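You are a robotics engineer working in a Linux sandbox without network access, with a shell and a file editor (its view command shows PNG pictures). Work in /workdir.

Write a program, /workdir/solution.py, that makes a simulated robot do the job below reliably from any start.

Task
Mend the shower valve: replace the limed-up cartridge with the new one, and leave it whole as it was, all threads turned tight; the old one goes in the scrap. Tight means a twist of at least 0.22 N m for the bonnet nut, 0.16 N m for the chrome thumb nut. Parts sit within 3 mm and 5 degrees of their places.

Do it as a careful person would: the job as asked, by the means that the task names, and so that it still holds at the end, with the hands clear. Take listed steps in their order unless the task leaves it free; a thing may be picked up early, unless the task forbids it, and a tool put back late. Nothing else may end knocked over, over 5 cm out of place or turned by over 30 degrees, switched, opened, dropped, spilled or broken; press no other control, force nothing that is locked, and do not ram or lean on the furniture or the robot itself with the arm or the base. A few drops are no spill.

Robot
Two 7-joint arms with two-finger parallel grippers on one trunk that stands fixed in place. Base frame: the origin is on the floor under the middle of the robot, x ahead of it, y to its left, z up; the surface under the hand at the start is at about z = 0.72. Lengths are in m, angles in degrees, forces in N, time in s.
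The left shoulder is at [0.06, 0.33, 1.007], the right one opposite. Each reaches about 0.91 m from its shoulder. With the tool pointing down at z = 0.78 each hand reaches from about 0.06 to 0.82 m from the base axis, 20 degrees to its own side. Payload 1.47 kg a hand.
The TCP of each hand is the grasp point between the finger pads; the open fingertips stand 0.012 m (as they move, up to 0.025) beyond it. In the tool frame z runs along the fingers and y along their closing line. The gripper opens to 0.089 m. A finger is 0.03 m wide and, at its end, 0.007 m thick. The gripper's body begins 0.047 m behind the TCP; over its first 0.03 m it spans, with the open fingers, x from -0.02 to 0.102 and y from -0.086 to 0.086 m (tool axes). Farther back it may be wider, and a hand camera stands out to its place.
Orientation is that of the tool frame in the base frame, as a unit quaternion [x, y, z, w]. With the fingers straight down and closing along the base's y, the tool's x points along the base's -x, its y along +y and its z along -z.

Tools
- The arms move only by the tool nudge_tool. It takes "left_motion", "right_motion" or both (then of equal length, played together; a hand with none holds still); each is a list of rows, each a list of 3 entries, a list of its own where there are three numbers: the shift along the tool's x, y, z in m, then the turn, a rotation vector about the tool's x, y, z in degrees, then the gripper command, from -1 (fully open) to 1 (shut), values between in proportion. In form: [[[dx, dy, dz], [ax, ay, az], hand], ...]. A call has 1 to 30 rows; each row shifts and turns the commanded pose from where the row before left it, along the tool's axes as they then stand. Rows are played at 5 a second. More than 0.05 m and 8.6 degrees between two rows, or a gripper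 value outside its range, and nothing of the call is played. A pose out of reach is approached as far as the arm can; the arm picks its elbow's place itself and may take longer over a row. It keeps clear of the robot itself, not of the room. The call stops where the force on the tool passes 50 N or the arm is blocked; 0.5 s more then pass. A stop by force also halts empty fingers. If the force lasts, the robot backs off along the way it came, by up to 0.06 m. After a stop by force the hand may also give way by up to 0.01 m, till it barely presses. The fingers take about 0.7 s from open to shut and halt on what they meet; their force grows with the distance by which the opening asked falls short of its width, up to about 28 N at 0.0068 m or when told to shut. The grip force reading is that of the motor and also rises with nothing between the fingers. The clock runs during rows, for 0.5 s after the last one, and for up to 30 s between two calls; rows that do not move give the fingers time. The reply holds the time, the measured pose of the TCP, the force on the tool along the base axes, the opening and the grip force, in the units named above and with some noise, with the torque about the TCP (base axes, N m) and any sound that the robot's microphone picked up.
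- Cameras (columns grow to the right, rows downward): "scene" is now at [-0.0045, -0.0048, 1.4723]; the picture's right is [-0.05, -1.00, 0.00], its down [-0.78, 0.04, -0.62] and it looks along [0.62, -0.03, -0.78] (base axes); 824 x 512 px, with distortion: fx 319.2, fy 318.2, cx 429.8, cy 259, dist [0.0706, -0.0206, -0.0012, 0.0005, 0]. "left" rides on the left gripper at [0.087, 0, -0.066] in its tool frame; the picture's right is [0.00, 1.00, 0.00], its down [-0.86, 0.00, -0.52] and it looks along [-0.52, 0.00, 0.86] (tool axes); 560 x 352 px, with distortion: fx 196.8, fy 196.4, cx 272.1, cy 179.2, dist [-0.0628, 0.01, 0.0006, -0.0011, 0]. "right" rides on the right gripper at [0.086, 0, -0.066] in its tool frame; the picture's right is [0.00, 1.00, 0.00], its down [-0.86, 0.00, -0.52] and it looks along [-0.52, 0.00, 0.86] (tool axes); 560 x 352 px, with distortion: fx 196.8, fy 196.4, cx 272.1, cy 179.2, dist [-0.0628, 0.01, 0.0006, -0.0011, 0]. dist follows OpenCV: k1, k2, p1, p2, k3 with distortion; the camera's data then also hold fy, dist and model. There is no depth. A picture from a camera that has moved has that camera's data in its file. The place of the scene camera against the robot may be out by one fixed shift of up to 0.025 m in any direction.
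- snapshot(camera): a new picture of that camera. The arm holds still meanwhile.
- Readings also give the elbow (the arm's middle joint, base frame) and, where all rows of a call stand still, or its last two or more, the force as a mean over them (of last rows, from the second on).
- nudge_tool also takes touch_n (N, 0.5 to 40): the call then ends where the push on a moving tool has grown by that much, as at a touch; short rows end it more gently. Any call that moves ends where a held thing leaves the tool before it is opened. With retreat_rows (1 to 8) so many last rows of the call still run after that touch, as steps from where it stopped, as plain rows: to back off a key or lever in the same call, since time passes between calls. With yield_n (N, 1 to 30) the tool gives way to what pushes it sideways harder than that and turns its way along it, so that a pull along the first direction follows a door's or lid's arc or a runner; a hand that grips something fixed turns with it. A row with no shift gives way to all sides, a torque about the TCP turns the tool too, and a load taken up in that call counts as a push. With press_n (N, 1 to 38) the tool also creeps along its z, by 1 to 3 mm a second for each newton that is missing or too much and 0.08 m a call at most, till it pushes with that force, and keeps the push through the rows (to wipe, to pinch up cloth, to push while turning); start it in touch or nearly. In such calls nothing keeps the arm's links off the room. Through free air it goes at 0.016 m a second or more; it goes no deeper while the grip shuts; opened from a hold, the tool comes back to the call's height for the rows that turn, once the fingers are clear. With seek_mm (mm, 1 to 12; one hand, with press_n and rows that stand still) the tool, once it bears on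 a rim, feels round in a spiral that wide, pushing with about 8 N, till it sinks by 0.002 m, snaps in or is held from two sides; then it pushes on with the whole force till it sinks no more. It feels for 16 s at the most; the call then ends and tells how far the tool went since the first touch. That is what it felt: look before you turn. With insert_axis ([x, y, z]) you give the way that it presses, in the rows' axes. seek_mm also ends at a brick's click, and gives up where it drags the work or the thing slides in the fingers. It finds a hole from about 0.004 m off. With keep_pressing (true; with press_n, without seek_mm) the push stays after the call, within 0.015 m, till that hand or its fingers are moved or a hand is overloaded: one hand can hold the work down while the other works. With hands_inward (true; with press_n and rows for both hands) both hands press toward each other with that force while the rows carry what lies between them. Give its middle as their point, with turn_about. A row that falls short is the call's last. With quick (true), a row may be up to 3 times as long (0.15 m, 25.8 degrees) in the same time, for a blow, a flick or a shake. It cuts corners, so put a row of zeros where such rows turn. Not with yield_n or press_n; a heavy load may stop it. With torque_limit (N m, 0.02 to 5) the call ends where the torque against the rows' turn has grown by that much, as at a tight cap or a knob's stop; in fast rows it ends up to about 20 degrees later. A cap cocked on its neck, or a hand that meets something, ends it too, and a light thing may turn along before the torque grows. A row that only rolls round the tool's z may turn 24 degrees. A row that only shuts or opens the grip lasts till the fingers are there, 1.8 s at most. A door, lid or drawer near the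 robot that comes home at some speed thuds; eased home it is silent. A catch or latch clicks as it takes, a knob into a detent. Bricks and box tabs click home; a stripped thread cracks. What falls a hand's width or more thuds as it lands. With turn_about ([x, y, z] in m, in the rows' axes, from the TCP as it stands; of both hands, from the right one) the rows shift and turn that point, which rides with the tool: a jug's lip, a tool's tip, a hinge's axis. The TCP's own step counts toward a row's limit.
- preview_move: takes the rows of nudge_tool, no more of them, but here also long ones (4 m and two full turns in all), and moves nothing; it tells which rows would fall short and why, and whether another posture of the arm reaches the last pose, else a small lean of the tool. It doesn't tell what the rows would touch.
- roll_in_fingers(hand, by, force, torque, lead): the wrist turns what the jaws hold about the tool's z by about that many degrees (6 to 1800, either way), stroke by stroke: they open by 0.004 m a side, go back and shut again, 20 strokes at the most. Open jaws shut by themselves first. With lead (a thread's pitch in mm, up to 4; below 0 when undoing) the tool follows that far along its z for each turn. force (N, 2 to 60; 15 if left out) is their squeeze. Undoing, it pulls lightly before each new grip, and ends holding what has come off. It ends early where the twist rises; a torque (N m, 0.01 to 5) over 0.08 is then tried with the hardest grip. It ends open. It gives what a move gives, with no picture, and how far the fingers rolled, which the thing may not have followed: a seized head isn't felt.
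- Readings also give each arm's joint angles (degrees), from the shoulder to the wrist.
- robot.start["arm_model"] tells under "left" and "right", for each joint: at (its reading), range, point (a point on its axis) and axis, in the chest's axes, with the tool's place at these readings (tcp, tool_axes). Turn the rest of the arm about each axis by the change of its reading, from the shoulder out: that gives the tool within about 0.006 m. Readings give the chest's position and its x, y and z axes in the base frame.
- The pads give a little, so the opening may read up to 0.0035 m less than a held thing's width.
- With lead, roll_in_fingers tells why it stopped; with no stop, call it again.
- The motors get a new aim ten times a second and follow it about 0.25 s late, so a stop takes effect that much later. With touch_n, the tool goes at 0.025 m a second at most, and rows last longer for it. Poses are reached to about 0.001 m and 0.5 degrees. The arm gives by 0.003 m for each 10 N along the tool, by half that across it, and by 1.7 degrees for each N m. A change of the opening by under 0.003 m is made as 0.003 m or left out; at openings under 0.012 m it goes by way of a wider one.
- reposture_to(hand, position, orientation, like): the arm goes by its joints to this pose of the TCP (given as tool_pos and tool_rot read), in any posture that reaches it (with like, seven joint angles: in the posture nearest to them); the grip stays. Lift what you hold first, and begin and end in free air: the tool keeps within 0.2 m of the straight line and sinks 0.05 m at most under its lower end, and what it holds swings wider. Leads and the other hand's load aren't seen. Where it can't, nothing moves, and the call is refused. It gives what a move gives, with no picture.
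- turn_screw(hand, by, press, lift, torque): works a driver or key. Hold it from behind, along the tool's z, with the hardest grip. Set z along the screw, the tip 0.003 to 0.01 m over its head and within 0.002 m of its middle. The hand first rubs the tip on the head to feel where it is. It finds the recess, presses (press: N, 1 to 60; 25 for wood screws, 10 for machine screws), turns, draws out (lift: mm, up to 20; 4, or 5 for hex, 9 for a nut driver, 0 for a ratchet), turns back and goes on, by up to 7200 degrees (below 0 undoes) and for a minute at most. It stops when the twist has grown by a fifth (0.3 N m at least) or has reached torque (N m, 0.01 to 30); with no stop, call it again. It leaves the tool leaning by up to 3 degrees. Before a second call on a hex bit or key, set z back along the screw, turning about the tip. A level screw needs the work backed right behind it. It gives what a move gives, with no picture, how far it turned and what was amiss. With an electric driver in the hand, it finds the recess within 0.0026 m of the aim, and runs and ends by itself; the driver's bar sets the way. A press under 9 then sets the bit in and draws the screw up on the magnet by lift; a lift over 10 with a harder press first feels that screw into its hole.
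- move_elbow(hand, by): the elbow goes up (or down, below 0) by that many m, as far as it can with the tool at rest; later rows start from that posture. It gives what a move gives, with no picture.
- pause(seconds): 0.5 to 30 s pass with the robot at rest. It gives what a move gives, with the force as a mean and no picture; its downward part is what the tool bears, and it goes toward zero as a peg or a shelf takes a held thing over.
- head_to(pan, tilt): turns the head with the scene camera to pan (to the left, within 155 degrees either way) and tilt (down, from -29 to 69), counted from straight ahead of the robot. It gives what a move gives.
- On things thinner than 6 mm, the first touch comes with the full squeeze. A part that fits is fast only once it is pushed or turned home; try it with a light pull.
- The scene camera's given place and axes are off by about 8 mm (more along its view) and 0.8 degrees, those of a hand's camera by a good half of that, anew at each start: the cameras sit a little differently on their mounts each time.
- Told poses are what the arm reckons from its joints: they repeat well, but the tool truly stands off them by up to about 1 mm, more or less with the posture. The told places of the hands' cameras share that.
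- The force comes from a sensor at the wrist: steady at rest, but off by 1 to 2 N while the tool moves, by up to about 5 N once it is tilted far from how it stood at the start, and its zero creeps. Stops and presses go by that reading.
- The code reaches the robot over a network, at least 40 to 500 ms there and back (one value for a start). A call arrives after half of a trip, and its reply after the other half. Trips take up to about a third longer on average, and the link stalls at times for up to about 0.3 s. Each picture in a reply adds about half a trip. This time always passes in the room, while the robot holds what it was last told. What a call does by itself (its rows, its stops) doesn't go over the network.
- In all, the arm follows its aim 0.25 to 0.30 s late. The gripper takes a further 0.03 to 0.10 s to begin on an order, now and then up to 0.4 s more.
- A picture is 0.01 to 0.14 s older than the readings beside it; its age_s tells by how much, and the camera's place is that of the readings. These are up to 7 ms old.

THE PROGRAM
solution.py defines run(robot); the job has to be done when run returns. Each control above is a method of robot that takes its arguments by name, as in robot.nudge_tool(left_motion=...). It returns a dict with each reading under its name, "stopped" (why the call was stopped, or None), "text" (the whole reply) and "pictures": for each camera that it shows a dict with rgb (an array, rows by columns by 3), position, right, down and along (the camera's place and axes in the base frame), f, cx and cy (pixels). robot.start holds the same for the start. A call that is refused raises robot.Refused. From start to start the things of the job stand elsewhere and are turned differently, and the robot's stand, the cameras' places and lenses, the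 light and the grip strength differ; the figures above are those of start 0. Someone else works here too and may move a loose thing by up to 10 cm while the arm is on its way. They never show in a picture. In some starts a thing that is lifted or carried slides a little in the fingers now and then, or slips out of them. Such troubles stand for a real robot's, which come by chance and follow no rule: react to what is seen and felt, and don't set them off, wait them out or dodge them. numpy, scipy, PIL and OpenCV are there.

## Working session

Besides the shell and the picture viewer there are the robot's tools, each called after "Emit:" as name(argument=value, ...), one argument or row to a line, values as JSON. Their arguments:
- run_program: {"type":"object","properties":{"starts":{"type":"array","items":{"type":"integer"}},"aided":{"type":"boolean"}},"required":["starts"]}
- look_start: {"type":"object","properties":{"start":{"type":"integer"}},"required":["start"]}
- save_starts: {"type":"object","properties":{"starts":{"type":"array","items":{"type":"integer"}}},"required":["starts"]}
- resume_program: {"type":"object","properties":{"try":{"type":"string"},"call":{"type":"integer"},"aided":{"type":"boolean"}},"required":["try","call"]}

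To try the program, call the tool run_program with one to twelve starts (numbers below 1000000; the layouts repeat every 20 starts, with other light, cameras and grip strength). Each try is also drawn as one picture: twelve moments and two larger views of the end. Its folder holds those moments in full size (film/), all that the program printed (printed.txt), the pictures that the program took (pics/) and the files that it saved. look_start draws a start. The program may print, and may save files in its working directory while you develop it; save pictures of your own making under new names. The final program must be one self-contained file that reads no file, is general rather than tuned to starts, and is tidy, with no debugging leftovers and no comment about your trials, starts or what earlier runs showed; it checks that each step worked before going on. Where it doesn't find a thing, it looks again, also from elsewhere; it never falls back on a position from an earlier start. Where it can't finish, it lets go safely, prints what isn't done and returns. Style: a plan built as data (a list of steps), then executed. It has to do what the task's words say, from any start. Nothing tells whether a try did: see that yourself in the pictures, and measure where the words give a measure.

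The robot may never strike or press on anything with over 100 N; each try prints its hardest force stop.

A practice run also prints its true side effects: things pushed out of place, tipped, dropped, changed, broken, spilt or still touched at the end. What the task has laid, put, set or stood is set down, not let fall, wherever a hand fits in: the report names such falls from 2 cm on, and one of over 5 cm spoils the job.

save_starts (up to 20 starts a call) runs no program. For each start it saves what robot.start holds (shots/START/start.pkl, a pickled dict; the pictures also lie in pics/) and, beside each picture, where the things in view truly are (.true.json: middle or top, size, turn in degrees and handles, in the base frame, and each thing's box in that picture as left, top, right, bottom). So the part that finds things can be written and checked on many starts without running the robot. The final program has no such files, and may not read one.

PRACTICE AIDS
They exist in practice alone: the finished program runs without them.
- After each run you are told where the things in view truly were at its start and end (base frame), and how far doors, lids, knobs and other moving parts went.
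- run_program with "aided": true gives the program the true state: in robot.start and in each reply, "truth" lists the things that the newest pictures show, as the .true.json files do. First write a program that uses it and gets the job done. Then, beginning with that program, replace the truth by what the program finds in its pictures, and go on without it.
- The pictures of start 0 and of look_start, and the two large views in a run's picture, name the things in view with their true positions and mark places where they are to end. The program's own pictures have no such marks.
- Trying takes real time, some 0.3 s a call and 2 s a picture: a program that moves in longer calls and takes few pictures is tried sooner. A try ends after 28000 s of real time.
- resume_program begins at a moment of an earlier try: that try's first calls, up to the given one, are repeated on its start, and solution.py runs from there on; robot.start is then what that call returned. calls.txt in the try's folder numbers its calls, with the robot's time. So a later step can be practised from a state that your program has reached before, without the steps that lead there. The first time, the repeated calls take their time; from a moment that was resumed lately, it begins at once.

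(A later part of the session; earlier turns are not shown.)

```bash
cd /workdir/dev; cat > sec.sh <<'E'
#!/bin/bash
awk -v s="== $2" '$0==s{p=1;next} /^==/{p=0} p' /workdir/runs/$1/trace.txt | grep -v ' snap \|posture' | sed -E 's/_run_module_as_main>|_run_code>//g; s/ \(left hand\)| \(right hand\)//; s/ j7 -?[0-9]+//' | cut -c1-${3:-190}
E
chmod +x sec.sh; ./sec.sh 030_start3 "fit the face plate" 230 | grep -v 'T [a-eg-z]' | head -62; ./sec.sh 030_start36 "fit the handle" | grep -v 'T [a-r]\|T sc\|T st'
```

```text
215 t963 l locate>look_for>travel p 0.5456 0.2751 0.8993 e -0.1 -0.1 105.1 F 0.4 -0.6 -0.1 Tz 0.00 g 0.0296 0 
      * located face plate 0.5577 0.2305 yaw -0.1
217 t964 l fit>grip>jaws p 0.5457 0.2752 0.8993 e -0.1 -0.1 105.1 F 0.4 -0.5 0.0 Tz 0.00 g 0.0558 0 
218 t967 l fit>grip>travel p 0.5587 0.2307 0.7868 e 0.0 0.0 104.6 F 0.5 -0.4 -0.1 Tz 0.02 g 0.0558 0 
219 t970 l fit>grip>feel p 0.5586 0.2298 0.7509 e 0.0 0.0 104.6 F 0.3 -0.1 0.1 Tz 0.02 g 0.0558 0 
220 t970 l fit>grip>settle p 0.5585 0.2301 0.7500 e 0.0 0.0 104.6 F 0.5 -0.1 0.1 Tz 0.00 g 0.0558 0 
221 t971 l fit>grip>settle p 0.5584 0.2311 0.7509 e 0.0 0.0 104.6 F 0.3 -0.3 0.1 Tz 0.01 g 0.0558 0 
222 t972 l fit>grip>settle p 0.5575 0.2297 0.7508 e 0.0 0.0 104.6 F 0.6 -0.2 0.0 Tz 0.02 g 0.0558 0 
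223 t974 l fit>grip>jaws p 0.5580 0.2297 0.7511 e -0.2 0.0 104.6 F 0.6 -0.3 0.1 Tz 0.02 g 0.0421 28 
224 t979 l fit>insert>travel p 0.5761 -0.0513 0.9174 e 0.0 0.2 104.6 F 0.4 0.0 -2.5 Tz 0.02 g 0.0421 28 
        T face plate 0.575 -0.050 0.890 y-87 t0
      * in hand [-0.0001 -0.007  -0.0002] seen 0.72
      * held [ 0.0009  0.     -0.037 ] pitch 0.0
226 t980 l fit>insert>settle p 0.5755 -0.0517 0.8991 e 0.1 0.1 104.6 F 0.8 -0.2 -2.6 Tz 0.01 g 0.0421 28 
        T face plate 0.575 -0.051 0.871 y-87 t0
227 t981 l fit>insert>settle p 0.5768 -0.0516 0.8993 e 0.0 0.2 104.6 F 0.5 -0.1 -2.3 Tz 0.01 g 0.0421 28 
228 t982 l fit>insert>settle p 0.5757 -0.0516 0.8983 e 0.1 0.1 104.6 F 0.2 0.2 -2.5 Tz 0.01 g 0.0421 28 
229 t989 l fit>insert>feel p 0.5762 -0.0510 0.8582 e 0.0 0.0 104.6 F 0.4 -0.2 -1.8 Tz 0.02 g 0.0421 28 stopped in row 30: touch
        T face plate 0.575 -0.050 0.831 y-87 t0
      * in hand [-0.     -0.0072 -0.0002] seen 0.73
      * held [ 0.0009  0.     -0.0372] pitch 0.0
231 t993 l fit>insert p 0.5767 -0.0499 0.8504 e 0.5 0.3 103.3 F 1.0 0.1 -1.0 Tz -0.02 g 0.0421 28 the left tool went since the first touch: [-0.0001, 0.002, -0.0078] | stopped in row 5: it sank and bears again, or is held from two
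        T face plate 0.576 -0.049 0.823 y-88 t7
232 t995 l fit>insert>feel p 0.5767 -0.0498 0.8503 e 0.5 0.3 103.3 F 1.0 -0.2 -1.7 Tz -0.04 g 0.0421 28 stopped in row 4: touch
233 t999 l fit>insert>feel p 0.5774 -0.0493 0.8991 e 0.4 0.2 103.4 F 0.4 -0.3 -2.5 Tz 0.00 g 0.0421 28 
        T face plate 0.576 -0.049 0.872 y-88 t8
      * in hand [ 0.0001 -0.0055 -0.    ] seen 0.44
      * held [ 0.0009  0.     -0.0355] pitch 0.0
235 t1000 l fit>insert>settle p 0.5770 -0.0512 0.8976 e -0.1 -0.2 107.8 F 0.6 -0.1 -2.4 Tz 0.01 g 0.0421 28 
        T face plate 0.576 -0.051 0.870 y-84 t7
236 t1000 l fit>insert>settle p 0.5771 -0.0512 0.8978 e -0.1 -0.1 107.8 F 0.6 -0.1 -2.3 Tz 0.01 g 0.0421 27 
237 t1001 l fit>insert>settle p 0.5757 -0.0524 0.8971 e -0.1 -0.1 107.8 F 0.3 -0.2 -2.8 Tz 0.01 g 0.0421 27 
238 t1002 l fit>insert>settle p 0.5757 -0.0512 0.8971 e -0.1 -0.1 107.8 F 0.6 0.0 -2.4 Tz 0.01 g 0.0421 28 
239 t1008 l fit>insert>feel p 0.5763 -0.0509 0.8578 e -0.1 -0.2 107.8 F 0.7 -0.4 -1.5 Tz 0.01 g 0.0421 28 stopped in row 30: touch
        T face plate 0.575 -0.050 0.831 y-83 t0
      * in hand [ 0.     -0.0063 -0.0002] seen 0.76
      * held [ 0.0009  0.     -0.0363] pitch 0.0
241 t1026 l fit>insert p 0.5770 -0.0486 0.8546 e 0.2 -0.1 107.2 F -3.0 0.7 7.0 Tz 0.03 g 0.0417 26 the left tool went since the first touch: [0.0003, 0.0028, -0.0034]
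        T face plate 0.576 -0.047 0.831 y-80 t0
242 t1027 l fit>insert>feel p 0.5768 -0.0484 0.8546 e 0.2 0.1 107.8 F -0.1 -1.4 -1.3 Tz 0.02 g 0.0417 27 stopped in row 4: touch
243 t1031 l fit>insert>feel p 0.5779 -0.0475 0.8975 e 0.2 -0.0 108.4 F 0.9 -0.1 -2.6 Tz -0.01 g 0.0417 27 
        T face plate 0.577 -0.046 0.874 y-78 t0
      * in hand [-0.0001 -0.0029 -0.0002] seen 0.88
      * held [ 0.0009  0.     -0.0329] pitch 0.0
245 t1032 l fit>insert>settle p 0.5775 -0.0502 0.8945 e 0.1 -0.1 102.6 F 0.6 0.1 -2.4 Tz 0.00 g 0.0417 27 
        T face plate 0.577 -0.048 0.871 y-84 t0
246 t1032 l fit>insert>settle p 0.5764 -0.0520 0.8940 e 0.1 -0.1 102.1 F 0.4 -0.1 -2.4 Tz 0.01 g 0.0417 26 
        T face plate 0.576 -0.050 0.870 y-85 t0
247 t1033 l fit>insert>settle p 0.5765 -0.0515 0.8952 e 0.1 -0.1 102.1 F 0.2 -0.5 -2.4 Tz 0.01 g 0.0417 27 
248 t1040 l fit>insert>feel p 0.5766 -0.0513 0.8546 e 0.1 -0.1 102.1 F 0.5 -0.2 -1.9 Tz 0.01 g 0.0417 27 stopped in row 30: touch
        T face plate 0.576 -0.050 0.831 y-85 t0
      * in hand [-0.0003 -0.003  -0.0001] seen 0.76
      * held [ 0.0009  0.     -0.033 ] pitch 0.0
250 t1057 l fit>insert p 0.5796 -0.0523 0.8507 e -0.2 -0.1 99.4 F -0.7 1.2 4.6 Tz 0.10 g 0.0406 24 the left tool went since the first touch: [0.0023, -0.0005, -0.0039]
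        T face plate 0.579 -0.050 0.830 y-81 t0
251 t1059 l fit>insert>feel p 0.5792 -0.0524 0.8507 e -0.3 -0.2 100.1 F 0.1 0.1 -1.2 Tz 0.01 g 0.0406 24 stopped in row 5: touch
252 t1062 l fit>insert>feel p 0.5789 -0.0526 0.8938 e -0.3 -0.2 100.6 F 0.4 0.0 -2.5 Tz 0.01 g 0.0406 24 
        T face plate 0.578 -0.050 0.874 y-80 t0
      * PRINT fit the face plate: the face plate would not go onto its seat
253 t1064 l back_off p 0.5786 -0.0523 0.9343 e -0.3 -0.2 100.6 F 0.5 -0.2 -2.5 Tz 0.01 g 0.0406 25 
        T face plate 0.578 -0.050 0.915 y-80 t0
254 t1069 l put_aside>set_down>travel p 0.5561 0.2285 0.7982 e 0.2 -0.0 104.7 F 0.5 -0.1 -2.3 Tz 0.00 g 0.0406 25 
351 t1492 l locate>look_for>travel p 0.3790 0.4003 0.8607 e 0.2 -0.5 180.0 F 0.5 -1.8 0.1 Tz 0.01 g 0.0175 0 
      * located handle 0.4362 0.3991 yaw 29.2
353 t1494 l fit>grip>jaws p 0.3796 0.3996 0.8609 e 0.1 0.0 179.9 F 0.6 -1.5 -0.1 Tz 0.01 g 0.0595 0 
354 t1496 l fit>grip>travel p 0.4355 0.3990 0.7953 e 0.1 0.0 179.4 F 0.7 -1.7 0.1 Tz 0.01 g 0.0595 0 
355 t1499 l fit>grip>feel p 0.4353 0.3990 0.7460 e 0.1 0.1 179.4 F 0.3 -1.4 0.5 Tz 0.01 g 0.0595 0 
356 t1500 l fit>grip>settle p 0.4353 0.3989 0.7452 e 0.1 0.1 179.4 F 0.6 -1.3 0.6 Tz 0.01 g 0.0595 0 
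357 t1501 l fit>grip>settle p 0.4354 0.3989 0.7463 e 0.1 0.1 179.4 F 0.3 -1.5 0.2 Tz 0.01 g 0.0595 0 
358 t1502 l fit>grip>settle p 0.4364 0.3989 0.7463 e 0.1 0.1 179.4 F 0.3 -1.4 0.5 Tz 0.01 g 0.0595 0 
359 t1504 l fit>grip>jaws p 0.4364 0.3989 0.7463 e 0.1 0.1 179.0 F 0.2 -1.5 1.0 Tz 0.02 g 0.0439 28 
360 t1509 l fit>insert>travel p 0.4755 0.0001 0.9126 e 0.2 0.1 149.6 F 0.2 -1.2 -1.4 Tz 0.01 g 0.0437 28 
        T shower handle 0.454 0.000 0.901 y-87 t1
      * in hand [-1.000e-04  6.000e-04 -2.124e-01] seen 0.75
      * held [ 0.0002  0.     -0.026 ] pitch 0.0
362 t1510 l fit>insert>settle p 0.4757 0.0001 0.8872 e 0.1 0.0 149.6 F 0.5 -1.9 -1.3 Tz 0.00 g 0.0437 27 
        T shower handle 0.454 0.000 0.876 y-87 t1
363 t1511 l fit>insert>settle p 0.4755 -0.0006 0.8881 e 0.1 0.0 149.6 F 0.5 -1.7 -1.3 Tz 0.00 g 0.0437 27 
364 t1512 l fit>insert>settle p 0.4756 -0.0007 0.8873 e 0.1 0.0 149.6 F 0.5 -1.6 -1.4 Tz 0.01 g 0.0437 27 
365 t1517 l fit>insert>feel p 0.4754 -0.0003 0.8622 e 0.1 0.0 149.6 F 0.9 -1.5 0.0 Tz 0.01 g 0.0437 27 stopped in row 20: touch
        T shower handle 0.454 0.000 0.850 y-87 t1
366 t1518 l fit>release>jaws p 0.4753 -0.0003 0.8621 e 0.1 0.0 149.6 F 0.6 -1.5 0.2 Tz 0.01 g 0.0580 0 
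367 t1519 l fit>release p 0.4747 -0.0007 0.8980 e 0.1 0.0 149.6 F 0.6 -1.4 0.0 Tz 0.00 g 0.0580 0 
368 t1520 l fit>standing_proud p 0.4749 -0.0009 0.9088 e 0.2 0.1 149.6 F 0.6 -1.2 0.0 Tz 0.01 g 0.0580 0 
369 t1522 l fit>standing_proud>jaws p 0.4749 0.0002 0.9091 e 0.1 0.0 149.6 F 0.4 -1.7 0.0 Tz 0.01 g 0.0240 0 
370 t1523 l fit>standing_proud p 0.4749 0.0001 0.9090 e 0.1 0.0 149.6 F 0.4 -1.7 0.0 Tz 0.00 g 0.0240 0 
371 t1526 l fit>standing_proud>feel p 0.4749 -0.0002 0.8907 e 0.1 0.0 149.6 F 0.6 -1.4 0.5 Tz 0.00 g 0.0240 0 stopped in row 15: touch
372 t1527 l fit>standing_proud p 0.4752 -0.0010 0.9104 e 0.2 0.1 149.7 F 0.4 -1.3 -0.3 Tz 0.00 g 0.0240 0 
      * proud 0.1
373 t1529 l fit>travel p 0.4279 0.0266 0.9454 e 0.1 0.1 149.6 F 0.4 -1.5 0.0 Tz -0.01 g 0.0240 0 
      * handle yaw 2.4149610576472758
```

```bash
cd /workdir/dev; ls; wc -l src/*; cat build.sh; cat src/0_head.py src/1_geom.py src/2_parts.py
```

```text
build.sh
e1.py
e10.py
e11.py
e2.py
e3.py
e4.py
e5.py
e6.py
e7.py
e8.py
e9.py
fallback_1.py
geo.py
head.py
hook.py
ld.py
lib0.py
mont.py
p1_geom.py
p2_view.py
sec.sh
src
src_v1
src_v2
src_v3
src_v4
sumr.sh
t_c1.py
t_c2.py
t_cal.py
t_d1.py
t_dims.py
t_e1.py
t_e2.py
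t_e3.py
t_e4.py
t_f1.py
t_f2.py
t_f3.py
t_f4.py
t_f5.py
t_f6.py
t_g.py
t_g2.py
t_g3.py
t_h.py
t_h2.py
t_hue.py
t_ih.py
t_ih2.py
t_ih3.py
t_ih4.py
t_j7.py
t_jt.py
t_l.py
t_ov.py
t_r1.py
t_rg.py
t_route.py
t_s2.py
t_slid.py
t_sub.py
t_tr.py
t_v.py
t_v1.py
t_v2.py
tr.sh
x_drop.py
x_elbow.py
x_fit.py
x_pitch.py
x_tight.py
x_tip.py
   27 src/0_head.py
  159 src/1_geom.py
  157 src/2_parts.py
  298 src/3a_pictures.py
  153 src/3b_fallen.py
  215 src/4_arm.py
  646 src/5_job.py
   47 src/6_plan.py
 1702 total
#!/bin/bash
# build.sh [dev [extra python line]]
cd /workdir/dev
cat $(ls src/[0-9]*.py | LC_ALL=C sort) > ../solution.py
if [ "$1" = dev ]; then cat hook.py >> ../solution.py; echo "$2" >> ../solution.py; else sed -i '/^ *note(/d' ../solution.py; fi
python3 -m py_compile ../solution.py && rm -rf ../__pycache__ && wc -l ../solution.py
"""Mends the shower valve: strips it, swaps its cartridge and builds it up again.

Lengths are in m, angles in degrees, forces in N. All frames have z up. A part's frame lies in
the middle of its underside, the valve's on the table under its stem with the lever along -x.
A hand's frame lies at the TCP; its jaws close along y and its camera sits on the -x side.
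"""
import re
from dataclasses import dataclass, field, replace
from itertools import product

import cv2
import numpy as np
from scipy.ndimage import maximum_filter1d
from scipy.optimize import least_squares
from scipy.spatial.transform import Rotation as Rot

TABLE_HEIGHT = 0.72     # roughly; each hand feels for the exact height
ATTEMPTS = 8


class Setback(Exception):
    """Something went wrong that a fresh attempt at the step may cure."""


class Trouble(Exception):
    """The job cannot go on."""


# ---------------------------------------------------------------- geometry

def turn_z(degrees):
    return Rot.from_euler("z", degrees, degrees=True).as_matrix()


def turn_y(degrees):
    return Rot.from_euler("y", degrees, degrees=True).as_matrix()


def turn_x(degrees):
    return Rot.from_euler("x", degrees, degrees=True).as_matrix()


def heading(degrees):
    return np.array([np.cos(np.radians(degrees)), np.sin(np.radians(degrees)), 0.0])


def bearing(vector):
    return float(np.degrees(np.arctan2(vector[1], vector[0])))


def wrap(degrees, period=360.0):
    return (degrees + period / 2) % period - period / 2


def apart(a, b):
    """The level distance between two points."""
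    return float(np.hypot(a[0] - b[0], a[1] - b[1]))


def unit(vectors):
    return vectors / (np.linalg.norm(vectors, axis=-1, keepdims=True) + 1e-12)


class Pose:
    def __init__(self, position=(0.0, 0.0, 0.0), yaw=0.0, rotation=None):
        self.position = np.array(position, float)
        self.rotation = turn_z(yaw) if rotation is None else rotation

    def __matmul__(self, other):
        return Pose(self.point(other.position), rotation=self.rotation @ other.rotation)

    def point(self, local):
        return self.position + np.asarray(local, float) @ self.rotation.T

    def inverse(self):
        return Pose(-self.position @ self.rotation, rotation=self.rotation.T)

    def moved_to(self, position):
        return Pose(position, rotation=self.rotation)

    def at_height(self, z):
        return self.moved_to([*self.position[:2], z])

    def raised(self, by):
        return self.at_height(self.z + by)

    def turned(self, by):
        return Pose(self.position, rotation=turn_z(by) @ self.rotation)

    @property
    def z(self):
        return self.position[2]

    @property
    def yaw(self):
        r = self.rotation
        return bearing([r[0, 0] + r[1, 1], r[1, 0] - r[0, 1]])

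    @property
    def tilt(self):
        return float(np.degrees(np.arccos(np.clip(self.rotation[2, 2], -1, 1))))


def difference(a, b):
    """How far two poses lie apart, counting a degree as a millimetre."""
    turn = Rot.from_matrix(a.rotation.T @ b.rotation).magnitude()
    return float(np.linalg.norm(a.position - b.position) + np.degrees(turn) / 1000)


def circle(radius, z, centre=(0.0, 0.0), start=0.0, end=360.0, spacing=0.002):
    """An outline is an array of rows: a point and the edge's direction there."""
    count = max(12, int(np.radians(end - start) * radius / spacing))
    a = np.radians(start + (end - start) * (np.arange(count) + 0.5) / count)
    return np.stack([centre[0] + radius * np.cos(a), centre[1] + radius * np.sin(a),
                     0 * a + z, -np.sin(a), np.cos(a), 0 * a], axis=1)


def line(start, end, spacing=0.001):
    start, end = np.array(start, float), np.array(end, float)
    length = np.linalg.norm(end - start)
    count = max(2, int(length / spacing))
    share = (np.arange(count)[:, None] + 0.5) / count
    return np.hstack([start + share * (end - start), np.tile((end - start) / length, (count, 1))])


def placed(outline, pose):
    return np.hstack([pose.point(outline[:, :3]), outline[:, 3:] @ pose.rotation.T])


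def square(side, z):
    half, reach = side / 2, side / 2 - 0.0012
    edge = line((half, -reach, z), (half, reach, z), 0.0008)
    return np.vstack([placed(edge, Pose(yaw=90 * k)) for k in range(4)])


def rod(radius, bottom, top, x=0.0, y=0.0):
    """A body is a list of rods, each with two ends and a radius. This one is upright."""
    return (x, y, bottom), (x, y, top), radius


def posts(body, pose, side=1):
    """Upright cylinders round a body that stand on the table or, with side -1, hang from above.

    A row holds x, y, the height of the free end and the radius."""
    rows = []
    for *ends, radius in body:
        start, end = sorted(pose.point(ends), key=lambda point: -side * point[2])
        level = apart(start, end)
        bulge = side * radius * level / np.linalg.norm(end - start)
        rows += [(x, y, z + bulge, radius) for x, y, z in np.linspace(start, end, int(level / radius + 1.8))]
    return np.array(rows)


def gaps(hanging, standing):
    """The level and upright gaps between two sets of posts."""
    offset = hanging[:, None] - standing[None]
    return np.hypot(offset[..., 0], offset[..., 1]) - hanging[:, None, 3] - standing[None, :, 3], offset[..., 2]


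def room_between(hanging, standing):
    return float(np.maximum(*gaps(hanging, standing)).min())


def rise_to_clear(hanging, standing, margin):
    beside, above = gaps(hanging, standing)
    return margin - float(above[beside < margin].min())


def contours(body, rims, sights):
    """For each line of sight to a body: its rims and the sides of its rods, and how well each row shows."""
    edges = [np.broadcast_to(rims, (len(sights), *rims.shape))]
    for start, end, radius in body:
        spine = line(start, end, 0.002)
        aside = np.pad(radius * unit(np.cross(spine[0, 3:], sights)), ((0, 0), (0, 3)))[:, None]
        edges += [spine + aside, spine - aside]
    edges, sights = np.concatenate(edges, axis=1), sights[:, None]
    showing = np.linalg.norm(np.cross(edges[..., 3:], sights), axis=-1)
    for start, end, radius in body:
        span, offset = np.subtract(end, start), edges[..., :3] - start
        along, climb = offset @ unit(span), sights @ unit(span) + 1e-9
        off_axis, drift = offset - along[..., None] * unit(span), sights - climb[..., None] * unit(span)
        enter, leave = np.sort([(0.0005 - along) / climb, (np.linalg.norm(span) - 0.0005 - along) / climb], axis=0)
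        nearest = np.clip(-np.sum(off_axis * drift, axis=-1) / np.sum(drift ** 2, axis=-1), enter.clip(0), leave)
        within = np.linalg.norm(off_axis + nearest[..., None] * drift, axis=-1) < radius - 0.0005
        showing *= ~(within & (leave > 0))
    return edges, showing


# ---------------------------------------------------------------- the valve and its parts

ALL_ROUND = tuple(range(0, 360, 15))


@dataclass(frozen=True)
class Thread:
    pitch: float    # mm
    length: float   # from where it catches to where it is home
    tight: float    # the twist asked for, N m


@dataclass(frozen=True)
class Clasp:
    """A way to grip a fallen part: the jaws touch it along two lines, on its sides or on its end faces."""
    centre: tuple
    width: float
    length: float
    yaws: tuple = ALL_ROUND
    by_faces: bool = False


def by_faces(height, length):
    return Clasp((0, 0, height / 2), height, length, (0, 180), by_faces=True)


@dataclass(frozen=True, eq=False)
class Part:
    name: str
    hand: str
    seat: tuple                 # its place in the valve's frame
    entry: float                # the height of its underside where it first meets the valve
    aside: tuple                # where it is best put down, in the valve's frame
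    width: float                # across the grip
    hold: float                 # the height of the TCP in the grip
    colour: str
    body: list                  # rods, the main one first
    rounds: list                # radius and height of circular edges, the top face's outer one first
    lower_rounds: list          # those that show when it has fallen over
    clasps: list
    tilts: tuple = (0, 20, 45, 70, 90, 110, 135, 160, 180)      # at which it may come to rest
    spins: tuple = (0,)                                         # about its own axis, where that matters
    marks: list = field(default_factory=list)                   # edges that show how it is turned
    top: list = None            # edges that show between the fingers, if not all of these do
    period: float = 360.0       # the turn after which it looks the same
    grips: tuple = ALL_ROUND    # the hand's yaws against it
    thread: Thread = None

    @property
    def height(self):
        return max(end[2] for _, end, _ in self.body)

    @property
    def radius(self):
        return max(np.hypot(x, y) + radius for (x, y, _), _, radius in self.body)

    @property
    def middle(self):
        return np.mean(self.body[0][:2], axis=0)

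    @property
    def span(self):
        """How far it reaches from its middle."""
        return max(self.radius, self.height - self.middle[2])

    @property
    def outline(self):
        return np.vstack([circle(r, z, spacing=max(0.002, r / 14)) for r, z in self.rounds] + self.marks)

    @property
    def rims(self):
        return np.vstack([circle(r, z) for r, z in self.rounds + self.lower_rounds])

    def bottom(self, pose):
        """The height of its lowest point."""
        return posts(self.body, pose, -1)[:, 2].min()


ARC_RADIUS = 0.0615     # of the red and blue arcs on the face plate, 45 degrees to either side of x
FACE_HEIGHT = 0.087     # of that face over the table
BOARD_HEIGHT = 0.02


def plate_marks():
    marks = [circle(0.0057, 0.003, (-0.0647, 0.0), spacing=0.0015)]
    for side in (1, -1):
        marks += [circle(radius, 0.003, start=45 * side - 21, end=45 * side + 21) for radius in (0.0573, 0.0658)]
        marks += [line(*(heading(side * end) * radius + (0, 0, 0.003) for radius in (0.0588, 0.0643)))
                  for end in (22, 68)]
    return marks


def lug_marks():
    sides = [line((-0.0184, y, 0.0355), (-0.021, y, 0.0355), 0.0004) for y in (0.0036, -0.0036)]
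    return sides + [line((-0.0215, -0.003, 0.0355), (-0.0215, 0.003, 0.0355), 0.0003)]


def lever_marks():
    sides = [line((-0.026, y, 0.025), (-0.058, y, 0.025), 0.002) for y in (0.004, -0.004)]
    return sides + [line((-0.06, -0.003, 0.025), (-0.06, 0.003, 0.025))]


HANDLE = Part(
    "handle", "left", seat=(0, 0, 0.115), entry=0.136, aside=(-0.04, 0.41), width=0.044, hold=0.026, colour="chrome",
    body=[rod(0.022, 0, 0.027), rod(0.0185, 0.027, 0.0304)]
    + [((-0.06, y, 0.021), (-0.022, y, 0.021), 0.0038) for y in (0.0022, -0.0022)],
    rounds=[(0.0185, 0.0302), (0.0109, 0.0304)], lower_rounds=[(0.022, 0.027), (0.022, 0), (0.006, 0)],
    clasps=[Clasp((0, 0, 0.0135), 0.044, 0.027, (0, 180)), Clasp((-0.02, 0, 0.021), 0.083, 0.007, (90, 270)),
            by_faces(0.0304, 0.03)],
    tilts=(0, 20, 90, 160, 180), spins=(0, 109, 180, -109), marks=lever_marks(),
    grips=(0, 15, 30, 150, 165, 180, 195, 210, 330, 345))
RING = Part(
    "stop ring", "left", seat=(0, 0, 0.104), entry=0.136, aside=(0.045, 0.42), width=0.032, hold=0.0265, colour="red",
    body=[rod(0.016, 0, 0.011)], rounds=[(0.016, 0.011)], lower_rounds=[(0.016, 0)],
    clasps=[Clasp((0, 0, 0.0055), 0.032, 0.011), by_faces(0.011, 0.025)], tilts=(0, 20, 45, 70, 90),
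    marks=[square(0.0108, 0.011)], period=90)
LEFT_NUT = Part(
    "left thumb nut", "left", seat=(0, 0.06, 0.087), entry=0.099, aside=(-0.04, 0.50), width=0.024, hold=0.0265,
    colour="chrome", body=[rod(0.012, 0.005, 0.014), rod(0.0082, 0, 0.005)],
    rounds=[(0.012, 0.014), (0.0028, 0.014)], lower_rounds=[(0.012, 0.005), (0.0082, 0), (0.0035, 0)],
    clasps=[Clasp((0, 0, 0.0095), 0.024, 0.009), by_faces(0.014, 0.014)],
    thread=Thread(pitch=1.0, length=0.006, tight=0.16))
RIGHT_NUT = replace(LEFT_NUT, name="right thumb nut", hand="right", seat=(0, -0.06, 0.087), aside=(0.0, -0.26))
PLATE = Part(
    "face plate", "left", seat=(0, 0, 0.084), entry=0.136, aside=(-0.01, 0.26), width=0.040, hold=0.030,
    colour="chrome", body=[rod(0.020, 0.003, 0.020), rod(0.0814, 0, 0.003)],
    rounds=[(0.020, 0.020), (0.0814, 0.003), (0.0085, 0.020)], lower_rounds=[],
    clasps=[Clasp((0, 0, 0.0115), 0.040, 0.017)], tilts=(0, 8, 16, 24, 32, 40), marks=plate_marks(),
    top=[circle(0.020, 0.020), circle(0.0085, 0.020)])
BONNET = Part(
    "bonnet nut", "left", seat=(0, 0, 0.0545), entry=0.136, aside=(0.045, 0.51), width=0.053, hold=0.038,
    colour="brass", body=[rod(0.0266, 0, 0.029)],
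    rounds=[(0.0262, 0.029), (0.010, 0.029)], lower_rounds=[(0.0271, 0), (0.023, 0)],
    clasps=[Clasp((0, 0, 0.0145), 0.053, 0.029), by_faces(0.029, 0.04)],
    thread=Thread(pitch=1.5, length=0.0045, tight=0.22))
NEW_CARTRIDGE = Part(
    "new cartridge", "right", seat=(0, 0, 0.036), entry=0.080, aside=(0.0, -0.28), width=0.010, hold=0.095,
    colour="blue", body=[rod(0.0174, 0, 0.0425), rod(0.007, 0.0425, 0.063), rod(0.006, 0.063, 0.1)],
    rounds=[(0.0174, 0.0425)], lower_rounds=[(0.0174, 0), (0.006, 0.1)],
    clasps=[Clasp((0, 0, 0.084), 0.012, 0.028), Clasp((0, 0, 0.02), 0.035, 0.007)],
    tilts=(0, 15, 50, 65, 78, 90, 100, 110),
    marks=[square(0.010, 0.098)] + lug_marks(), top=[square(0.008, 0.100), circle(0.0174, 0.0425, spacing=0.004)],
    grips=(0, 90, 180, 270))
OLD_CARTRIDGE = replace(NEW_CARTRIDGE, name="old cartridge", hand="left", colour="mottled", aside=(0.0, 0.26))
AS_FOUND = (OLD_CARTRIDGE, BONNET, PLATE, LEFT_NUT, RIGHT_NUT, RING, HANDLE)

VALVE_BODY = ([rod(0.027, 0, 0.075), rod(0.008, 0, 0.099, y=0.06), rod(0.008, 0, 0.099, y=-0.06),
               ((0, -0.12, 0.035), (0, 0.12, 0.035), 0.018)]
              + [rod(0.035, 0, BOARD_HEIGHT, x, y) for x in (-0.028, 0.028) for y in np.linspace(-0.113, 0.113, 7)])
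TABLE_REACH = (-0.17, 0.45, 0.62)       # from the valve: toward the robot, away from it, to either side
TRAY_SIZE = (0.11, 0.15)
TRAY_FLOOR = 0.004
TRAY_CORNERS = [(x * TRAY_SIZE[0], y * TRAY_SIZE[1], 0.025) for x, y in ((.5, .5), (.5, -.5), (-.5, -.5), (-.5, .5))]
TRAY_BODY = ([(TRAY_CORNERS[k - 1], TRAY_CORNERS[k], 0.005) for k in range(4)]
             + [rod(0.035, 0, TRAY_FLOOR, x, y) for x in (-0.022, 0.022) for y in (-0.042, 0.0, 0.042)])
```

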